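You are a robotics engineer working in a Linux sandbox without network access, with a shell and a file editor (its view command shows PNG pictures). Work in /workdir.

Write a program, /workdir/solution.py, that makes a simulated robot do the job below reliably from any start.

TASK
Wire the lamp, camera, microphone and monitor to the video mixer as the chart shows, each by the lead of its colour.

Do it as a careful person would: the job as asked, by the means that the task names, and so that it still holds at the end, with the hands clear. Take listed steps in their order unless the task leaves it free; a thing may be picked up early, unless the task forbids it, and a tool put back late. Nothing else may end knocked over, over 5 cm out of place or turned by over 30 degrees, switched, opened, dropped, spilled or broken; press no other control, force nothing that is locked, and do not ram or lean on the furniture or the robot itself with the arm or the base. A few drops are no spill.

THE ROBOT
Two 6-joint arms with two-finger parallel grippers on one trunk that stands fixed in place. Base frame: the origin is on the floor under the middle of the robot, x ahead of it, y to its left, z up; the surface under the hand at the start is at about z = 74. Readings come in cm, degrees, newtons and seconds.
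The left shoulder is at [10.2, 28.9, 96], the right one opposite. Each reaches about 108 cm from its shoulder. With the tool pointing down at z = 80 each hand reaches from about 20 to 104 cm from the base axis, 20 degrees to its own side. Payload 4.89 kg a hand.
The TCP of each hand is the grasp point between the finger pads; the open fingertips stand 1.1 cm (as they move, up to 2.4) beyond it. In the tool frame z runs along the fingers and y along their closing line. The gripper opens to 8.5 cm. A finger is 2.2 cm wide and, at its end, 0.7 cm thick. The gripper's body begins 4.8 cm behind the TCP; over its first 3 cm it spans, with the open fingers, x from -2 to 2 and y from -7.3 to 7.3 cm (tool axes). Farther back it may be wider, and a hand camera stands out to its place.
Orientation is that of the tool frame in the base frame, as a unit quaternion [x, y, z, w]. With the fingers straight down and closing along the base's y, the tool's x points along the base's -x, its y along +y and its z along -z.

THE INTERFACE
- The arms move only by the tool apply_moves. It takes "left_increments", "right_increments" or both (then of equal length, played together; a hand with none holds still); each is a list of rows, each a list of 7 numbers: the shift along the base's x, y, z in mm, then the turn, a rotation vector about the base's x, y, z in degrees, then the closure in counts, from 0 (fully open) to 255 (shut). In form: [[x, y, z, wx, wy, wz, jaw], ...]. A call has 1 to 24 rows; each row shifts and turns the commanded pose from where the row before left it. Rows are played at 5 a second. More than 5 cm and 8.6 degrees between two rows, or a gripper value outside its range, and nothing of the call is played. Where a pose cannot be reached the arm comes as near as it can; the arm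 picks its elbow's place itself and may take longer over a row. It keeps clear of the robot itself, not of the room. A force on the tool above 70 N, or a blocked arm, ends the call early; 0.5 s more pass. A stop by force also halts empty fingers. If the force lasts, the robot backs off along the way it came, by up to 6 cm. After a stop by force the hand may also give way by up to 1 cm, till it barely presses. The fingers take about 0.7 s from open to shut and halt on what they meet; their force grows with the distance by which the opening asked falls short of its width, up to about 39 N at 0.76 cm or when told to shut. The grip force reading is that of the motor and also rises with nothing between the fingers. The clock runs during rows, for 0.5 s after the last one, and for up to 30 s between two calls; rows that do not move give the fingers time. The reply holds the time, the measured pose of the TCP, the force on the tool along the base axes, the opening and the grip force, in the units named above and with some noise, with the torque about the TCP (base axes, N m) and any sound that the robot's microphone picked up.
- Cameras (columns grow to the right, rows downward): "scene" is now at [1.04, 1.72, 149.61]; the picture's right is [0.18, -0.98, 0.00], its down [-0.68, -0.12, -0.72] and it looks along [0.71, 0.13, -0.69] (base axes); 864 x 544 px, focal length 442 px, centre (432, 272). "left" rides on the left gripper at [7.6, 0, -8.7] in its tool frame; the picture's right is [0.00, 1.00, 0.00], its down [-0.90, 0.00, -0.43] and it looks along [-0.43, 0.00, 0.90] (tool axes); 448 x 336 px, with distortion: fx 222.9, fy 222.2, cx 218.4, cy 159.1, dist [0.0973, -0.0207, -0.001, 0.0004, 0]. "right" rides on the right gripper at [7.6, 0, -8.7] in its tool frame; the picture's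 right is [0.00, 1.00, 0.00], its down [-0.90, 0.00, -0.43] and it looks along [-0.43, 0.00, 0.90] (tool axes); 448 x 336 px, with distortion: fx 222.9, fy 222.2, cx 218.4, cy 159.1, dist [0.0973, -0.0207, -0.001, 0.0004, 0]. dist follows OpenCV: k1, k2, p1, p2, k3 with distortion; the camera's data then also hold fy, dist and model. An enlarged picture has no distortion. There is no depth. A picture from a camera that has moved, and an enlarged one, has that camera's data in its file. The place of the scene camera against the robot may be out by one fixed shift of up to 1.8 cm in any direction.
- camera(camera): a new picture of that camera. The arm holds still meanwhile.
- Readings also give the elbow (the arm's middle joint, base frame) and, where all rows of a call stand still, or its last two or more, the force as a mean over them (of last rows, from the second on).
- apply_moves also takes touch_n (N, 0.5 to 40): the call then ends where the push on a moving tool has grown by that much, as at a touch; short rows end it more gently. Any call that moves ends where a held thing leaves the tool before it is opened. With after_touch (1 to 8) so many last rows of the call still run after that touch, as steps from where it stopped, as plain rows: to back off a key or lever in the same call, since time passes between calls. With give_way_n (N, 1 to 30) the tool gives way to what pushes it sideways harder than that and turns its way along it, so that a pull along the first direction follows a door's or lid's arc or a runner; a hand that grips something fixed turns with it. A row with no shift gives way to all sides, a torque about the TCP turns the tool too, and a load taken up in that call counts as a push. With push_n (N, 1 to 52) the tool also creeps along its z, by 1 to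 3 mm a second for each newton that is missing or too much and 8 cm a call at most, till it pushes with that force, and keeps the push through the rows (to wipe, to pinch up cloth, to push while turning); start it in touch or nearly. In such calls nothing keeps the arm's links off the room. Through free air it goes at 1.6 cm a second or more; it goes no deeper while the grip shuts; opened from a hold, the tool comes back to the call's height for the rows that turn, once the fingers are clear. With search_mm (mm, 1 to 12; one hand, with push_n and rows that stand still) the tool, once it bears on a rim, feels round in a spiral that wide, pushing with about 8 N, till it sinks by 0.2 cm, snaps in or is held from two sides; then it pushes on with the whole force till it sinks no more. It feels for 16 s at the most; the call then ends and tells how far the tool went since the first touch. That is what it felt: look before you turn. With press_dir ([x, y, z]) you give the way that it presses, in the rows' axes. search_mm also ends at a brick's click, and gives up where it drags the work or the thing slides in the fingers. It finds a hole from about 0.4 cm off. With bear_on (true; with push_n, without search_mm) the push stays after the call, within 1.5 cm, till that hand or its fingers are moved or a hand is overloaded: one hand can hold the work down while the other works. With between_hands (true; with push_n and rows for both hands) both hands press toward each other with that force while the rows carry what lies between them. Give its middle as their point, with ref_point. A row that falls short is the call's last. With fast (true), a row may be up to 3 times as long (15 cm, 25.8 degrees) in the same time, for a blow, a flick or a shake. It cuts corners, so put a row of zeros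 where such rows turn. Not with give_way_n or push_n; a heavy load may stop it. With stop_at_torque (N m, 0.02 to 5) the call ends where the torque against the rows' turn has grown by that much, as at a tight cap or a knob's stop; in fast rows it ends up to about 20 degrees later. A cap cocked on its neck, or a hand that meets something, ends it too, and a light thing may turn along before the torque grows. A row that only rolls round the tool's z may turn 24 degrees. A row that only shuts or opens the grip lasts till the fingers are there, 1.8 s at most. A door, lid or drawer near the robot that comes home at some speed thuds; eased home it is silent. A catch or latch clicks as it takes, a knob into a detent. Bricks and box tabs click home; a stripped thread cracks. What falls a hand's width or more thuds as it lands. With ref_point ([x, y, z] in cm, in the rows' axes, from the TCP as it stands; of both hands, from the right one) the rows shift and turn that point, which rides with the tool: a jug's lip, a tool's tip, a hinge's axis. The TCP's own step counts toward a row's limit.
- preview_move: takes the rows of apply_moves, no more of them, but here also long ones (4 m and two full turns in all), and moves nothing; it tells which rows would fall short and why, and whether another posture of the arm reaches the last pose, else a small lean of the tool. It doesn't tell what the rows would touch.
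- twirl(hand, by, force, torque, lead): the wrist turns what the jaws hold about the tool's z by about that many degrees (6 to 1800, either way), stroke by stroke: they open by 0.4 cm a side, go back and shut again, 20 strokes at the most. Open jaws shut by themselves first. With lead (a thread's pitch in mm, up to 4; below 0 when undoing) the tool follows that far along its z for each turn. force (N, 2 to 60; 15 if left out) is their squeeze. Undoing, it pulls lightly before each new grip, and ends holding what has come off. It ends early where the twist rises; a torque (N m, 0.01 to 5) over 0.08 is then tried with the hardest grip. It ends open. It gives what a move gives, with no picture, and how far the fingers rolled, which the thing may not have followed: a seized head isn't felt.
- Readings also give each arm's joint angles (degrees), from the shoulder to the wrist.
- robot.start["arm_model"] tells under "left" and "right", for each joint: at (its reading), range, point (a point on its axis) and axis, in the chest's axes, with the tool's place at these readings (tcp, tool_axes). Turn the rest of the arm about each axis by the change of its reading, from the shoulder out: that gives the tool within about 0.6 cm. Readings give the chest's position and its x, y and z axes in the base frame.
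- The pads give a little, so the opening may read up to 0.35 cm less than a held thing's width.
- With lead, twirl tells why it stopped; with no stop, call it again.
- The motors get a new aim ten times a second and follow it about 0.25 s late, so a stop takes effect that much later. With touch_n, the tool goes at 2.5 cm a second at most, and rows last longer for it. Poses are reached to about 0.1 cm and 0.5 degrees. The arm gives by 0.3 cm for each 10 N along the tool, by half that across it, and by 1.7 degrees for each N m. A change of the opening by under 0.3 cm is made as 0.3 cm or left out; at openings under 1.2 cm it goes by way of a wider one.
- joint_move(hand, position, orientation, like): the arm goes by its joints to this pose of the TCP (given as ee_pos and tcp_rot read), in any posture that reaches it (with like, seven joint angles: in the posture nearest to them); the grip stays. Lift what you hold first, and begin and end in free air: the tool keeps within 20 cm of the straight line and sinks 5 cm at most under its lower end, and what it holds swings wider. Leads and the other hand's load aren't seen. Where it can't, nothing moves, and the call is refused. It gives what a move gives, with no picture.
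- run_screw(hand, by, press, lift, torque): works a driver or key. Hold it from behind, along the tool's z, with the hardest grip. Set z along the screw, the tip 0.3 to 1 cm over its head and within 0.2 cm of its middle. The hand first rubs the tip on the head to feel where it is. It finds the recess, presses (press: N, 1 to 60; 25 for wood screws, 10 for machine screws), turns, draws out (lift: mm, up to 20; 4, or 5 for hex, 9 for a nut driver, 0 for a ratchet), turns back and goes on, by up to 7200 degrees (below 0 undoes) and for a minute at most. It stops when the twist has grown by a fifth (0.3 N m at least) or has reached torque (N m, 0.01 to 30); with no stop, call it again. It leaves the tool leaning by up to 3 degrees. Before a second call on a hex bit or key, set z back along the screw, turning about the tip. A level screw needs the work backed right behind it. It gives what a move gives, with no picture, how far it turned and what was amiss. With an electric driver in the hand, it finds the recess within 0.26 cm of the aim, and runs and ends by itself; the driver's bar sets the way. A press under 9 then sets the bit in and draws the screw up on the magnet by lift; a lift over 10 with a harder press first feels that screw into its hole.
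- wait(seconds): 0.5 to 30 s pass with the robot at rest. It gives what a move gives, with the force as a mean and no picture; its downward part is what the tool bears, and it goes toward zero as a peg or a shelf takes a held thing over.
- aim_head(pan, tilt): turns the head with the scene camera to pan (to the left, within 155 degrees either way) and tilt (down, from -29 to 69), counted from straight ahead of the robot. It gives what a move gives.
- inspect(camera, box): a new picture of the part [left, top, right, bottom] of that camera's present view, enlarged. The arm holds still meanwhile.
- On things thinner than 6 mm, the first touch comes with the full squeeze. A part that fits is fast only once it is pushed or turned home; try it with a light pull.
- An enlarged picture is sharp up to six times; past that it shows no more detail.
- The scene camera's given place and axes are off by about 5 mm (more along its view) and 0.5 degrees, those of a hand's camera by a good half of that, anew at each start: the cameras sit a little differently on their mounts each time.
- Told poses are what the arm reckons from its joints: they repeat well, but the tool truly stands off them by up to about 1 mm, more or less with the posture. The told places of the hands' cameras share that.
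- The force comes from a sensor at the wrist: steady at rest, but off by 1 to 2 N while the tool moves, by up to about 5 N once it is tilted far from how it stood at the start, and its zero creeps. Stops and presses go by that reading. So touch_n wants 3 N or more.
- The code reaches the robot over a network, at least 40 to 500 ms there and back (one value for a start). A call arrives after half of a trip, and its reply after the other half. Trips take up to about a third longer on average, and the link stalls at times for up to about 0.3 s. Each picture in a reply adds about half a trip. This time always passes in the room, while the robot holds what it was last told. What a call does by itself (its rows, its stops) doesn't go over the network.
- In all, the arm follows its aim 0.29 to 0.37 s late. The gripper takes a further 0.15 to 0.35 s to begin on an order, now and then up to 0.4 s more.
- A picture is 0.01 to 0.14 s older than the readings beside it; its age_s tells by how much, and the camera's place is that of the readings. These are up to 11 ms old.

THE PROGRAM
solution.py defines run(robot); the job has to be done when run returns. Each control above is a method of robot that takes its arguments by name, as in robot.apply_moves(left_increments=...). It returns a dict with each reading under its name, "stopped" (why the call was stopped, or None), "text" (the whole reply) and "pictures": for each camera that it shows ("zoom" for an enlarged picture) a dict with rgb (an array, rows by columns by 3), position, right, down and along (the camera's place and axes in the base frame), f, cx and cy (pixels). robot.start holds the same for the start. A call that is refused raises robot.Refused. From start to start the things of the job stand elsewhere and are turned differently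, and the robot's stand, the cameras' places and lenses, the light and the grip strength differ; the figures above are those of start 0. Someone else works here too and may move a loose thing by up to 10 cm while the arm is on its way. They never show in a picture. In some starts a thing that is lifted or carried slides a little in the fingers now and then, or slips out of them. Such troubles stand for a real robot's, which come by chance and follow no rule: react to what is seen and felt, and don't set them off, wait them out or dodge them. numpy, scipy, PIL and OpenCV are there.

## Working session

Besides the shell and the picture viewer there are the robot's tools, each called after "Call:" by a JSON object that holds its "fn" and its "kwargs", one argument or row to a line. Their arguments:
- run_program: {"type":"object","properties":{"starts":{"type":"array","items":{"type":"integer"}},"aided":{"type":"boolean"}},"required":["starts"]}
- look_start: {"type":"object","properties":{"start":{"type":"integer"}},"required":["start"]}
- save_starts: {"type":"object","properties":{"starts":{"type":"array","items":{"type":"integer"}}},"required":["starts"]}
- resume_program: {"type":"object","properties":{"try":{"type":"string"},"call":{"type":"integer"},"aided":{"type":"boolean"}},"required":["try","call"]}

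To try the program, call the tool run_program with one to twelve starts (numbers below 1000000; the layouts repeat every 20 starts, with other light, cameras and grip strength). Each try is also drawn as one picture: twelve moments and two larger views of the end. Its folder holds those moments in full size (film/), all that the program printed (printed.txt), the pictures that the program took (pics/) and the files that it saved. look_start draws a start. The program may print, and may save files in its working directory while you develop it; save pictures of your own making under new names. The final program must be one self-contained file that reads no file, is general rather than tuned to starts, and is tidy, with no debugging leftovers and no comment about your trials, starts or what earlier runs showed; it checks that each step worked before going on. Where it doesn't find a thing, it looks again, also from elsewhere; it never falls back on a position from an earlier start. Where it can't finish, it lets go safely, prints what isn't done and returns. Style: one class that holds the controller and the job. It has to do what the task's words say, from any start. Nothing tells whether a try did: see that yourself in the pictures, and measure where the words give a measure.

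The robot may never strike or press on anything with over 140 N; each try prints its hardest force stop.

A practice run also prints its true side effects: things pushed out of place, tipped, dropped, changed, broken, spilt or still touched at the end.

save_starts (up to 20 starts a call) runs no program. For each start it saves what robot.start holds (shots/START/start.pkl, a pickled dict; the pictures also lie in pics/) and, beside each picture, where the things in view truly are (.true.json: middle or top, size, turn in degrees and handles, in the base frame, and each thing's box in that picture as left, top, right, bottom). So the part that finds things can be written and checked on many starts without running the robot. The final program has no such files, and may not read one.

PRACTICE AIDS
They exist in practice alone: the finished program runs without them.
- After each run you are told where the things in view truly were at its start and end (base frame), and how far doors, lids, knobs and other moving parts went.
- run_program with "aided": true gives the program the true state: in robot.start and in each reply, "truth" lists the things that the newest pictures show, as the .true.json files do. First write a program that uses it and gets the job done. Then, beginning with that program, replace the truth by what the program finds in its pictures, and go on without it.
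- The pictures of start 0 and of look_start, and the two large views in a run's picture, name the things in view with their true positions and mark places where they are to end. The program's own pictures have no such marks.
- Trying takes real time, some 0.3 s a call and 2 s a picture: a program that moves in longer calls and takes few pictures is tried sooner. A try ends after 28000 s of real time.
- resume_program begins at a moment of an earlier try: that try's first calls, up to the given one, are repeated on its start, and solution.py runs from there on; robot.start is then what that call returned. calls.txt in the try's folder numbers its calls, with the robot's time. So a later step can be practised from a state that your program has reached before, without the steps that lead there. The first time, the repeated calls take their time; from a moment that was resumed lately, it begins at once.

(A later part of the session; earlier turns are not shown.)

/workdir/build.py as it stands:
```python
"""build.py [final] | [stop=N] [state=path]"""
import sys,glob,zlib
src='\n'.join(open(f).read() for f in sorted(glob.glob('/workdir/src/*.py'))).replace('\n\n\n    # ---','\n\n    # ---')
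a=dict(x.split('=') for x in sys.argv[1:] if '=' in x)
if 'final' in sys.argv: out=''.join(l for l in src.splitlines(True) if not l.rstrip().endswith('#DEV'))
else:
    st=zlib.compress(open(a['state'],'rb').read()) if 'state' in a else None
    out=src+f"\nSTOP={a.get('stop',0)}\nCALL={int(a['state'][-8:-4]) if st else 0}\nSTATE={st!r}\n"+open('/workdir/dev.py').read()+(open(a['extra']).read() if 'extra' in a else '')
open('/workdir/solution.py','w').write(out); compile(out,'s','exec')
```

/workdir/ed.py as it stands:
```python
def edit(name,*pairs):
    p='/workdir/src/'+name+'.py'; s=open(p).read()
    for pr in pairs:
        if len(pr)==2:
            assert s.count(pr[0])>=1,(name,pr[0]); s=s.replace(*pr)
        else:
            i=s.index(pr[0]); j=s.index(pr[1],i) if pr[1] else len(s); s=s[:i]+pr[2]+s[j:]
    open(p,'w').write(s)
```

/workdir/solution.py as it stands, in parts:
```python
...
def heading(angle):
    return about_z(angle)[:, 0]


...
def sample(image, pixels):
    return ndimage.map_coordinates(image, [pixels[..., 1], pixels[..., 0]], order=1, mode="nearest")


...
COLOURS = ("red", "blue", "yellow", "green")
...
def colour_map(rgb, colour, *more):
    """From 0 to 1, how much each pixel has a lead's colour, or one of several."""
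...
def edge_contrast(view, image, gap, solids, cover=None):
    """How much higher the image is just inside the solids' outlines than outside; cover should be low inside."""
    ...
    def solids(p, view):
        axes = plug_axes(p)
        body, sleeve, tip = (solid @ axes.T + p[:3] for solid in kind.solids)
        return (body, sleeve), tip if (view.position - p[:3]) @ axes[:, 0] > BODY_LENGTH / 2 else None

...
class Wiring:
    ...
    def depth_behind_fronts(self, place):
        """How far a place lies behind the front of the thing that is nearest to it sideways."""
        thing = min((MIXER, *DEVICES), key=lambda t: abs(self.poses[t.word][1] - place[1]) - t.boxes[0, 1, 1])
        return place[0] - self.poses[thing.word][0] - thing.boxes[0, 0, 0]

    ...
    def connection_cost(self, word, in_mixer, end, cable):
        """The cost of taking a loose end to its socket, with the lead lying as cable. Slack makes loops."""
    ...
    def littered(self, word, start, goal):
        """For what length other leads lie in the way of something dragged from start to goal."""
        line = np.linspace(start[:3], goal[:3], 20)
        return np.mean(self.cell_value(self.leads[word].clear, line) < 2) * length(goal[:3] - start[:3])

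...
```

View /workdir/my/a.png

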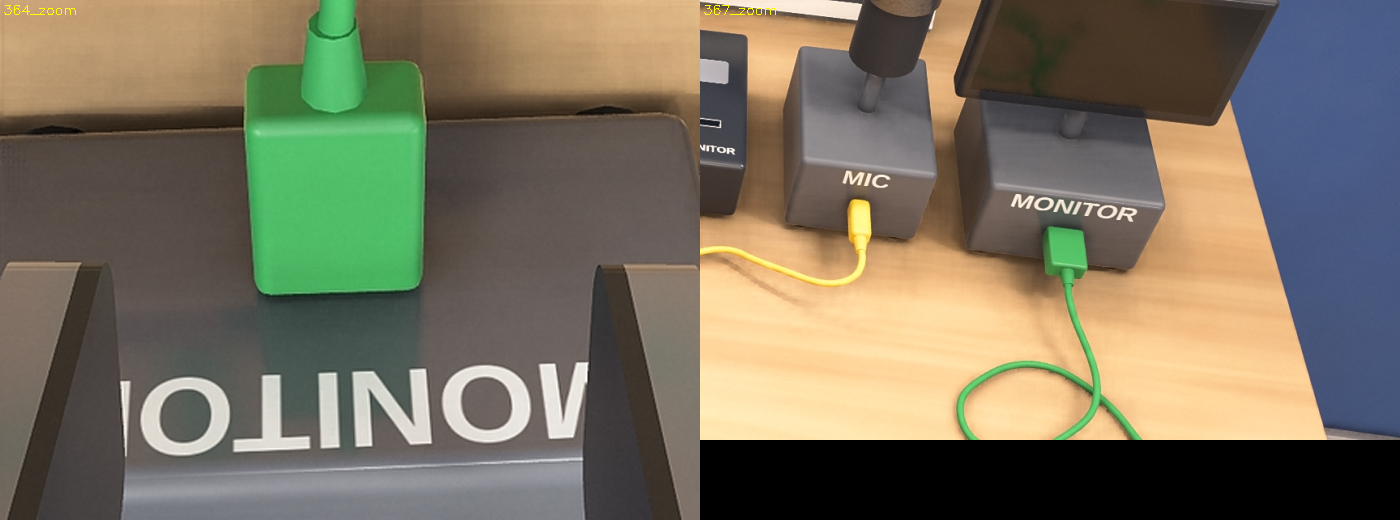

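```bash
cd /workdir && cat src/a_geometry.py src/b_plates.py; sed -n 50,130p src/c_solids.py; cat src/e_cable.py
```

```text
"""Wires the lamp, camera, microphone and monitor to the video mixer.

Lengths are in cm, angles in degrees, forces in newtons, places in the base frame.
"""
from collections import Counter, namedtuple
from contextlib import suppress
from functools import lru_cache, partial
from itertools import product
from types import SimpleNamespace as Record

import cv2
import numpy as np
from scipy import ndimage
from scipy.optimize import least_squares, linear_sum_assignment, minimize
from scipy.spatial.transform import Rotation

UP = np.array([0.0, 0.0, 1.0])


# ---------------------------------------------------------------- geometry

def about_z(angle):
    c, s = np.cos(np.radians(angle)), np.sin(np.radians(angle))
    return np.array([[c, -s, 0], [s, c, 0], [0, 0, 1]])


def about_y(angle):
    c, s = np.cos(np.radians(angle)), np.sin(np.radians(angle))
    return np.array([[c, 0, s], [0, 1, 0], [-s, 0, c]])


def heading(angle):
    return about_z(angle)[:, 0]


def bearing(vector):
    return np.degrees(np.arctan2(vector[1], vector[0]))


def wrap(angle):
    return (angle + 180) % 360 - 180


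def length(vector):
    return np.linalg.norm(vector, axis=-1)


def unit(vector):
    return vector / length(vector)


def climb(score, start, steps):
    """The parameters near start that maximise score, and that score."""
    start, steps = np.asarray(start, float), np.asarray(steps, float)
    steps = np.diag(steps)[steps != 0] if steps.ndim == 1 else steps
    count = len(steps)
    options = dict(initial_simplex=np.vstack([np.zeros(count), np.eye(count)]),
                   xatol=0.02, fatol=1.0, maxfev=120 * count)
    best = minimize(lambda k: -score(start + k @ steps), np.zeros(count), method="Nelder-Mead", options=options)
    return start + best.x @ steps, -best.fun


# ---------------------------------------------------------------- pictures

def make_view(picture, position, axes):
    """A picture with the camera's place and its right, down and along axes as rows."""
    lens = np.array([[picture["f"], 0, picture["cx"]],
                     [0, picture.get("fy") or picture["f"], picture["cy"]], [0, 0, 1]])
    rgb = np.asarray(picture["rgb"], np.float32)
    return Record(rgb=rgb, white=np.sqrt(rgb.min(axis=2)), position=np.asarray(position, float),
                  axes=np.asarray(axes, float), matrix=lens @ np.asarray(axes, float), f=picture["f"])


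def told_axes(picture):
    return Rotation.from_matrix([picture["right"], picture["down"], picture["along"]]).as_matrix()


def project(view, points):
    seen = (np.asarray(points) - view.position) @ view.matrix.T
    return seen[..., :2] / seen[..., 2:]


def reframed(view, origin, axes):
    """A view as given in another frame."""
    return Record(rgb=view.rgb, position=(view.position - origin) @ axes, matrix=view.matrix @ axes)


def most_central(views, point):
    return min(views, key=lambda view: length(project(view, point) - np.divide(view.white.shape[::-1], 2)))


def cropped(view, point, half):
    """The part of a view within half pixels of point."""
    left, top = np.clip(project(view, point) - half, 0, np.subtract(view.white.shape[::-1], 2 * half)).astype(int)
    part = np.s_[top:top + 2 * half, left:left + 2 * half]
    matrix = np.array([[1, 0, -left], [0, 1, -top], [0, 0, 1]]) @ view.matrix
    return Record(rgb=view.rgb[part], white=view.white[part], position=view.position, matrix=matrix, f=view.f)


def disc(size):
    return cv2.getStructuringElement(cv2.MORPH_ELLIPSE, (size, size))


def sample(image, pixels):
    return ndimage.map_coordinates(image, [pixels[..., 1], pixels[..., 0]], order=1, mode="nearest")


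def slide_to_height(view, point, height):
    """Where the camera's ray through point meets the given height."""
    ray = point - view.position
    return view.position + ray * (height - view.position[2]) / ray[2]


def rectify(view, image, corner, right, down, size, cell, border=cv2.BORDER_REPLICATE):
    """The image as it would lie on a plane, in cells counted from corner."""
    mapping = view.matrix @ np.column_stack([right * cell, down * cell, corner - view.position])
    shrink = view.f * cell / length(corner - view.position)
    if shrink > 1.5:
        image = cv2.GaussianBlur(image, (0, 0), 0.35 * shrink)
    return cv2.warpPerspective(image, mapping, tuple(int(n) for n in size),
                               flags=cv2.INTER_LINEAR | cv2.WARP_INVERSE_MAP, borderMode=border)


# ---------------------------------------------------------------- printed faces
# A face carries marks (shape, right, up, size) and has a pose (x, y, z, yaw).

def arc(first, last):
    return tuple(v for a in np.radians(np.linspace(first, last, 16))
                 for v in (39 + 27 * np.cos(a), 34.5 + 29 * np.sin(a)))


# Advance and strokes of bold capitals, in hundredths of the type size.
LETTERS = {
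    "A": (72, (9, 6, 33, 63, 39, 63, 63, 6), (20, 23, 52, 23)),
    "C": (72, arc(32, 328)),
    "E": (67, (57, 63, 14, 63, 14, 6, 58, 6), (14, 35, 54, 35)),
    "H": (72, (14, 6, 14, 63), (58, 6, 58, 63), (14, 35, 58, 35)),
    "I": (28, (14, 6, 14, 63)),
    "L": (61, (14, 63, 14, 6, 53, 6)),
    "M": (83, (13, 6, 13, 63, 22, 63, 41.5, 6, 61, 63, 70, 63, 70, 6)),
    "N": (72, (13, 6, 13, 63, 18, 63, 54, 6, 59, 6, 59, 63)),
    "O": (78, arc(0, 360)),
    "P": (67, (14, 6, 14, 63, 42, 63, 52, 58, 56, 47, 52, 35, 42, 30, 14, 30)),
    "R": (72, (14, 6, 14, 63, 46, 63, 56, 58, 59, 48, 55, 37, 45, 32, 14, 32), (43, 32, 61, 6)),
    "S": (67, (54, 53, 46, 62, 33, 64, 19, 61, 13, 51, 19, 41, 48, 30, 56, 20, 50, 9, 34, 5, 19, 8, 10, 18)),
    "T": (61, (6, 63, 55, 63), (30.5, 63, 30.5, 6)),
}


def label(word, right, up, size, widest):
    """The mark for a word, set smaller where it would grow wider than widest."""
    return word, right, up, min(size, 100 * widest / sum(LETTERS[c][0] for c in word))


def strokes(shape, right, up, size):
    """The lines of a mark as (points, thickness); thickness 0 fills them."""
    square = np.array([(-1, -1), (1, -1), (1, 1), (-1, 1), (-1, -1)]) / 2
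    if shape == "block":
        lines = [(square * size, 0)]
    elif shape == "slot":
        lines = [(square * size, 0.07)]
    elif shape == "ring":
        lines = [(np.array([heading(a)[:2] for a in range(0, 361, 20)]) * size / 2, 0.07)]
    else:
        lines, pen = [], -sum(LETTERS[c][0] for c in shape) / 2
        for advance, *paths in (LETTERS[c] for c in shape):
            lines += [((np.reshape(p, (-1, 2)) + (pen, -34.5)) * size / 100, 0.13 * size) for p in paths]
            pen += advance
    return [(points + (right, up), thickness) for points, thickness in lines]


def band_pass(image):
    return cv2.GaussianBlur(image, (0, 0), 0.9) - cv2.GaussianBlur(image, (0, 0), 3.5)


@lru_cache(maxsize=None)
def stencil(marks, cell):
    """How the marks should look in cells of this size, and the (right, up) of the first cell."""
    lines = [line for mark in marks for line in strokes(*mark)]
    points = np.vstack([p for p, _ in lines])
    low, high = points.min(axis=0) - 0.45, points.max(axis=0) + 0.45
    columns, rows = np.ceil((high - low) / cell).astype(int)
    fine = 8
    canvas = np.zeros((rows * fine, columns * fine), np.uint8)
    for points, thickness in lines:
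        pixels = (points - (low[0], high[1])) * (1, -1) * fine / cell + (fine - 1) / 2
        pixels = [np.round(pixels * 16).astype(np.int32)]
        if thickness:
            cv2.polylines(canvas, pixels, False, 255, max(1, round(thickness * fine / cell)), shift=4)
        else:
            cv2.fillPoly(canvas, pixels, 255, shift=4)
    pattern = band_pass(cv2.resize(canvas, (columns, rows), interpolation=cv2.INTER_AREA).astype(np.float32))
    return pattern - pattern.mean(), (low[0], high[1])


def face_axes(face, pose):
    """The right and up directions on a face."""
    turn = about_z(pose[3])
    return -turn[:, 1], turn @ about_y(-face.slope)[:, 0]


def match_marks(view, face, marks, pose, cell, reach=0.0):
    """Slides the marks in their plane by up to reach: the best likeness and the face's origin there."""
    pattern, (left, top) = stencil(marks, cell)
    right, up = face_axes(face, pose)
    extra = int(reach / cell)
    corner = pose[:3] + right * (left - extra * cell) + up * (top + extra * cell)
    seen = rectify(view, view.white, corner, right, -up, np.add(pattern.shape[::-1], 2 * extra), cell)
    seen = band_pass(seen) * face.ink
    seen /= np.sqrt(cv2.GaussianBlur(seen * seen, (0, 0), 5) + 0.15 ** 2)
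    energy = cv2.boxFilter(seen * seen, -1, pattern.shape[::-1], anchor=(0, 0), normalize=False)
    likeness = cv2.matchTemplate(seen, pattern / np.linalg.norm(pattern), cv2.TM_CCORR)
    likeness /= np.sqrt(np.maximum(energy[:2 * extra + 1, :2 * extra + 1], 0.02 * pattern.size))
    _, best, _, (column, row) = cv2.minMaxLoc(likeness)
    return best, pose[:3] + (right * (column - extra) - up * (row - extra)) * cell


def fit_face(views, face, marks, pose, cell, free=(1, 1, 0, 1)):
    """Refines a face's pose; free scales the steps across, toward the camera, along its ray and in yaw."""
    ray = unit(pose[:3] - views[0].position)
    steps = np.array([[*heading(pose[3] + 90) * cell, 0], [*heading(pose[3]) * cell, 0],
                      [*ray * 3 * cell, 0], [0, 0, 0, 1.5]])
    steps = np.array([step * k for step, k in zip(steps, free) if k])
    return climb(lambda p: np.mean([match_marks(v, face, marks, p, cell)[0] for v in views]), pose, steps)


def find_face(views, face, marks, guesses, cell, reach, possible=lambda place: True):
    """Looks for a face around each guessed pose: the best pose and its likeness."""
    found = []
    for view, guess in product(views, guesses):
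        margin = reach * view.f / length(guess[:3] - view.position) / 2
        pixel = project(view, guess[:3])
        if np.all(pixel > -margin) and np.all(pixel < np.add(view.white.shape[::-1], margin)):
            likeness, place = match_marks(view, face, marks, guess, cell, reach)
            place = slide_to_height(view, place, guess[2])
            if possible(place):
                found.append((likeness, view, np.append(place, guess[3])))
    distinct = []
    for _, view, pose in sorted(found, key=lambda f: -f[0]):
        if len(distinct) < 6 and sum(length(pose[:3] - other[:3]) < 2 for _, other in distinct) < 2:
            distinct.append((view, pose))
    fits = [fit_face([view], face, marks, pose, cell) for view, pose in distinct]
    return max(fits, key=lambda f: f[1], default=(None, 0.0))


    shape = [(side * (0.6 + 0.5 * np.cos(a)), 0.65 + 0.5 * np.sin(a))
             for side in (-1, 1) for a in np.radians(range(0, 91, 15))] + [(-1.1, -2.6), (1.1, -2.6)]
    return [np.array([(x, side * (opening / 2 + y), z) for x, z in shape for y in (0, 0.68)]) for side in (-1, 1)]


def outline(view, solid):
    """Points along a convex solid's outline in the picture, their outward normals, and its length."""
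    pixels = project(view, solid)
    hull = pixels[cv2.convexHull(pixels.astype(np.float32), returnPoints=False)[:, 0]]
    edges = np.roll(hull, -1, axis=0) - hull
    sizes = length(edges) + 1e-9
    ends = np.cumsum(sizes)
    along = (np.arange(160) + 0.5) * ends[-1] / 160
    k = np.searchsorted(ends, along)
    ways = edges[k] / sizes[k, None]
    return hull[k] + ways * (along - ends[k] + sizes[k])[:, None], ways[:, ::-1] * (1, -1), ends[-1]


def edge_contrast(view, image, gap, solids, cover=None):
    """How much higher the image is just inside the solids' outlines than outside; cover should be low inside."""
    lines = [outline(view, solid) for solid in solids]
    whole, total = sum(size for _, _, size in lines), 0.0
    if cover is not None:
        rim, out, size = outline(view, cover)
        total += size * np.mean(sample(image, rim + gap * out) - sample(image, rim - gap * out))
    for points, normals, size in lines:
        steps = sample(image, points - gap * normals) - sample(image, points + gap * normals)
        if cover is not None:
            beyond = np.max(points @ out[::4].T - np.sum(rim * out, axis=1)[::4], axis=1)
            steps = steps * np.clip(beyond / 3, 0, 1)
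        total += size * np.mean(steps)
    return total / whole


def fit_outline(views, maps, solids, start, steps, blurs):
    """Moves solids(parameters, view), from coarse to fine, onto the edges in each view's map."""
    for blur in blurs:
        images = [cv2.GaussianBlur(m, (0, 0), 0.7 * blur) for m in maps]
        start, score = climb(lambda p: np.mean([edge_contrast(v, i, blur, *solids(p, v)) for v, i in zip(views, images)]),
                             start, np.asarray(steps) * blur / blurs[0])
    return start, score


def plug_axes(pose):
    """A plug's pose is its body's middle, the bearing of its tip and how far the tip dips."""
    return about_z(pose[3]) @ about_y(pose[4])


def fit_plug(views, colours, kind, pose, steps, blurs):
    def solids(p, view):
        axes = plug_axes(p)
        body, sleeve, tip = (solid @ axes.T + p[:3] for solid in kind.solids)
        return (body, sleeve), tip if (view.position - p[:3]) @ axes[:, 0] > BODY_LENGTH / 2 else None

    return fit_outline(views, [colour_map(v.rgb, *colours) for v in views], solids, pose, steps, blurs)


def fit_mount(views, opening):
    """The turn and shift that bring the pads to where like views over different ground, in the tool frame, show them."""
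    signs = [np.dstack([view.rgb[..., 0] - 0.7 * view.rgb[..., 2], view.rgb[..., 0]]) for view in views]
    wood = [np.min(sign / np.percentile(sign, 70, axis=(0, 1)), axis=2) for sign in signs]
    finger = cv2.morphologyEx(1 - ramp(np.max(wood, axis=0), 0.31, 0.93), cv2.MORPH_CLOSE, disc(25))
    view = views[0]
    pads = pad_solids(opening)

    def turn(p):
        return Rotation.from_rotvec(unit(view.position) * p[3], degrees=True).as_matrix()

    best, score = fit_outline([view], [finger], lambda p, _: ([pad @ turn(p).T + p[:3] for pad in pads],),
                              np.zeros(4), (0.25, 0.25, 0.25, 1.0), (10, 4, 1.5))
    return turn(best), best[:3], score



# ---------------------------------------------------------------- cables
# A cable is a row of points on the table, up to 1 cm apart, from the middle of one plug to that of the other.

LEAD_LENGTH = 41


def completed(trace, end):
    """A cable from as much of it as could be followed and the place of its other end."""
    points = np.vstack([trace, end[:2]])
    along = np.append(0, np.cumsum(length(np.diff(points, axis=0))))
    return np.column_stack([np.interp(np.linspace(0, along[-1], LEAD_LENGTH + 1), along, row) for row in points.T])


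def drawn(cable, place):
    """How a cable will lie once its first point has been drawn to a place."""
    points = (cable @ (1, 1j)).tolist()
    link = abs(points[1] - points[0])
    for first in np.linspace(points[0], complex(*place[:2]), 4)[1:].tolist():
        points[0] = first
        for k in range(1, len(points)):
            step = points[k] - points[k - 1]
            points[k] = points[k - 1] + step / max(1, abs(step) / max(1, link))
    return np.column_stack([np.real(points), np.imag(points)])


def snag(end, place):
    """How badly a loose end, taken to a place, would hook a lead that lies across its cable."""
    if end.covered is None:
        return 0
    crossing = np.append(end.cable[min(end.covered + 2, LEAD_LENGTH)], end.plug[2])
    turn = abs(wrap(bearing(place[:3] - crossing) - bearing(end.plug[:3] - crossing)))
    return ramp(length(place[:3] - crossing) - end.covered, -16, -2) * (1 + 5 * ramp(turn, 50, 110))
```

```bash
cd /workdir && python build.py final && wc solution.py && awk 'length>120 {print FILENAME": "FNR": "length": "$0}' src/*.py | grep -v '#DEV$'; python -m pyflakes solution.py 2>&1 | head; cat > unused.py <<'EOF'
import ast,re,collections
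src=open('/workdir/solution.py').read(); t=ast.parse(src)
words=collections.Counter(re.findall(r'[A-Za-z_]\w*',src))
for n in ast.walk(t):
    if isinstance(n,(ast.FunctionDef,ast.ClassDef)) and words[n.name]<2: print('unused def',n.name)
    if isinstance(n,ast.alias) and words[(n.asname or n.name).split('.')[-1]]<2: print('unused import',n.name)
    if isinstance(n,ast.FunctionDef):
        st={x.id for x in ast.walk(n) if isinstance(x,ast.Name) and isinstance(x.ctx,ast.Store)}|{a.arg for a in n.args.args}
        ld={x.id for x in ast.walk(n) if isinstance(x,ast.Name) and isinstance(x.ctx,ast.Load)}
        u=st-ld-{'_'}
        if u: print('unused local',n.name,u)
for n in t.body:
    if isinstance(n,ast.Assign):
        for x in ast.walk(n.targets[0]):
            if isinstance(x,ast.Name) and words[x.id]<2: print('unused const',x.id)
at=collections.Counter(x.attr for x in ast.walk(t) if isinstance(x,ast.Attribute) and isinstance(x.ctx,ast.Load))
for x in ast.walk(t):
    if isinstance(x,ast.Attribute) and isinstance(x.ctx,ast.Store) and not at[x.attr]: print('unused attr',x.attr)
    if isinstance(x,ast.Call) and getattr(x.func,'id','')=='Record':
        for k in x.keywords:
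            if k.arg and not at[k.arg]: print('unused field',k.arg)
EOF
python unused.py
```

```text
 1773 11625 97422 solution.py
src/c_solids.py: 88: 122:         start, score = climb(lambda p: np.mean([edge_contrast(v, i, blur, *solids(p, v)) for v, i in zip(views, images)]),
src/c_solids.py: 108: 121:     """The turn and shift that bring the pads to where like views over different ground, in the tool frame, show them."""
src/f_job.py: 427: 124:         inside = np.array(list(product(np.linspace(-1.3, 1.3, 7), np.linspace(-0.42, 0.42, 5) * kind.width, (-0.45, 0.45))))
src/f_job.py: 429: 122:         own, covered = (np.mean(sample(colour_map(view.rgb, *colours), pixels) > 0.3) for colours in ((colour,), COLOURS))
src/f_job.py: 445: 125:             star = np.array([[place + heading(a) * r for r in (1.2, 1.6, 2.0, -1.2, -1.6, -2.0)] for a in range(0, 180, 10)])
src/g_act.py: 139: 121:         pads = np.array(list(product(np.linspace(-0.6, 1, 5), (-half, half), np.linspace(-1, 1.8, 15) - half ** 2 / 14)))
src/g_act.py: 353: 129:             cost = self.connection_cost(word, in_mixer, end, end.cable) + 5 * end.crowded + end.attempts * (3 + 2 * end.attempts)
src/g_act.py: 554: 122:                             - min(merits) - 0.05 * self.depth_behind_fronts(plug) + 0.4 * self.littered(word, pose, goal))
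src/g_act.py: 560: 123:         for turn, lean in product((0, -20, 20, -40, 40, -60, 60), (20, 8, 32) if name == "MIXER" else (20, 5, 35, 50, 65)):
src/g_act.py: 620: 124:             options = [(cost + 0.05 * abs(self.ports[word]), action) for plan, word in stage for cost, action in plan(word)]
python3.13: No module named pyflakes
unused def __init__
unused local hands_for {'self'}
unused local pick {'score'}
```

```bash
cd /workdir && python - <<'EOF'
from ed import edit
edit('c_solids',
('''def fit_outline(''','''def plug_axes''','''def fit_outline(views, maps, solids, start, steps, blurs):
    """Moves solids(parameters, view), from coarse to fine, onto the edges in each view's map."""
    def contrast(images, blur, p):
        return np.mean([edge_contrast(view, image, blur, *solids(p, view)) for view, image in zip(views, images)])

    for blur in blurs:
        images = [cv2.GaussianBlur(image, (0, 0), 0.7 * blur) for image in maps]
        start, score = climb(partial(contrast, images, blur), start, np.asarray(steps) * blur / blurs[0])
    return start, score


'''),
('''    """The turn and shift that bring the pads to where like views over different ground, in the tool frame, show them."""''',
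 '''    """The turn and shift that bring the pads to where they show in tool-frame views over different ground."""'''),
('''def fit_plug(views, colours, kind, pose, steps, blurs):
''','''def fit_plug(views, colours, kind, pose, steps, blurs):
    """Refines a plug's pose, and tells how well it fits."""
'''))
edit('f_job',
('''        inside = np.array(list(product(np.linspace(-1.3, 1.3, 7), np.linspace(-0.42, 0.42, 5) * kind.width, (-0.45, 0.45))))
''','''        inside = lattice(np.linspace(-1.3, 1.3, 7), np.linspace(-0.42, 0.42, 5) * kind.width, (-0.45, 0.45))
'''),
('''        own, covered = (np.mean(sample(colour_map(view.rgb, *colours), pixels) > 0.3) for colours in ((colour,), COLOURS))
''','''        own, covered = (np.mean(sample(colour_map(view.rgb, *colours), pixels) > 0.3)
                        for colours in ((colour,), COLOURS))
'''),
('''            star = np.array([[place + heading(a) * r for r in (1.2, 1.6, 2.0, -1.2, -1.6, -2.0)] for a in range(0, 180, 10)])
''','''            star = [place + np.outer((1.2, 1.6, 2.0, -1.2, -1.6, -2.0), heading(a)) for a in range(0, 180, 10)]
'''),
('''np.array(list(product(range(54, 62), range(-10, 20), [self.table])))''','''lattice(range(54, 62), range(-10, 20), [self.table])'''),
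('''np.array(list(product(np.arange(-1.2, 1.5, 0.2), np.linspace(-1, 1, 21) * (kind.width / 2 + 1.1), [0])))''',
 '''lattice(np.arange(-1.2, 1.5, 0.2), np.linspace(-1, 1, 21) * (kind.width / 2 + 1.1), [0])'''),
('''list(product(xs, (left + 2, right - 2), [self.table]))''','''lattice(xs, (left + 2, right - 2), [self.table])'''),
('''[np.array(guess) for guess in product(xs, ys, [self.table + thing.height], range(-35, 36, 5))]''','''lattice(xs, ys, [self.table + thing.height], range(-35, 36, 5))'''))
edit('a_geometry',('''def climb(''','''def lattice(*values):
    """Every combination of the values, one to a row."""
    return np.array(list(product(*values)), float)


def climb('''))
edit('g_act',
('''np.array(list(product(np.linspace(-0.6, 1, 5), (-half, half), np.linspace(-1, 1.8, 15) - half ** 2 / 14)))''','''lattice(np.linspace(-0.6, 1, 5), (-half, half), np.linspace(-1, 1.8, 15) - half ** 2 / 14)'''),
('''np.array(list(product((-0.75, 0, 0.75), (-half, half), [0], [0.35])))''','''lattice((-0.75, 0, 0.75), (-half, half), [0], [0.35])'''),
('''np.array(list(product(np.arange(-1.2, 1.3, 0.2), kind.width / 2 + np.arange(0.2, 0.9, 0.15), [0])))''','''lattice(np.arange(-1.2, 1.3, 0.2), kind.width / 2 + np.arange(0.2, 0.9, 0.15), [0])'''),
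('''            cost = self.connection_cost(word, in_mixer, end, end.cable) + 5 * end.crowded + end.attempts * (3 + 2 * end.attempts)
''','''            cost = (self.connection_cost(word, in_mixer, end, end.cable) + 5 * end.crowded
                    + end.attempts * (3 + 2 * end.attempts))
'''),
('''                    cost = (2 * end.crowded + (not grip.toward_tip) + 0.02 * abs(grip.lean + 20)
                            - min(merits) - 0.05 * self.depth_behind_fronts(plug) + 0.4 * self.littered(word, pose, goal))
''','''                    cost = (2 * end.crowded + (not grip.toward_tip) + 0.02 * abs(grip.lean + 20) - min(merits)
                            - 0.05 * self.depth_behind_fronts(plug) + 0.4 * self.littered(word, pose, goal))
'''),
('''        best = -np.inf, None
        for turn, lean in product((0, -20, 20, -40, 40, -60, 60), (20, 8, 32) if name == "MIXER" else (20, 5, 35, 50, 65)):
''','''        best = -np.inf, None
        leans = (20, 8, 32) if name == "MIXER" else (20, 5, 35, 50, 65)
        for turn, lean in product((0, -20, 20, -40, 40, -60, 60), leans):
'''),
('''            options = [(cost + 0.05 * abs(self.ports[word]), action) for plan, word in stage for cost, action in plan(word)]
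''','''            options = [(cost + 0.05 * abs(self.ports[word]), action)
                       for plan, word in stage for cost, action in plan(word)]
'''),
('''        lying, score = fit_plug([view]''','''        lying, _ = fit_plug([view]'''),
("lying - seen, score, hold.place","lying - seen, hold.place"))
EOF
grep -n "list(product" src/*.py; python build.py final; awk 'length>120' solution.py; python unused.py; python - <<'EOF'
import re
s=open('/workdir/solution.py').read()
for m in re.finditer(r'\n\n\n\n+',s): print('3+ blank', s[m.end():m.end()+60])
for m in re.finditer(r'[^\n]\n\n# ---',s): print('1 blank', s[m.end():m.end()+90])
EOF
python build.py; rm -rf src_062; cp -r src src_062
```

```text
src/a_geometry.py:54:    return np.array(list(product(*values)), float)
unused def __init__
unused local hands_for {'self'}
3+ blank # ----------------------------------------------------------
3+ blank # ----------------------------------------------------------
3+ blank # ----------------------------------------------------------
3+ blank # ----------------------------------------------------------
3+ blank # ----------------------------------------------------------
```

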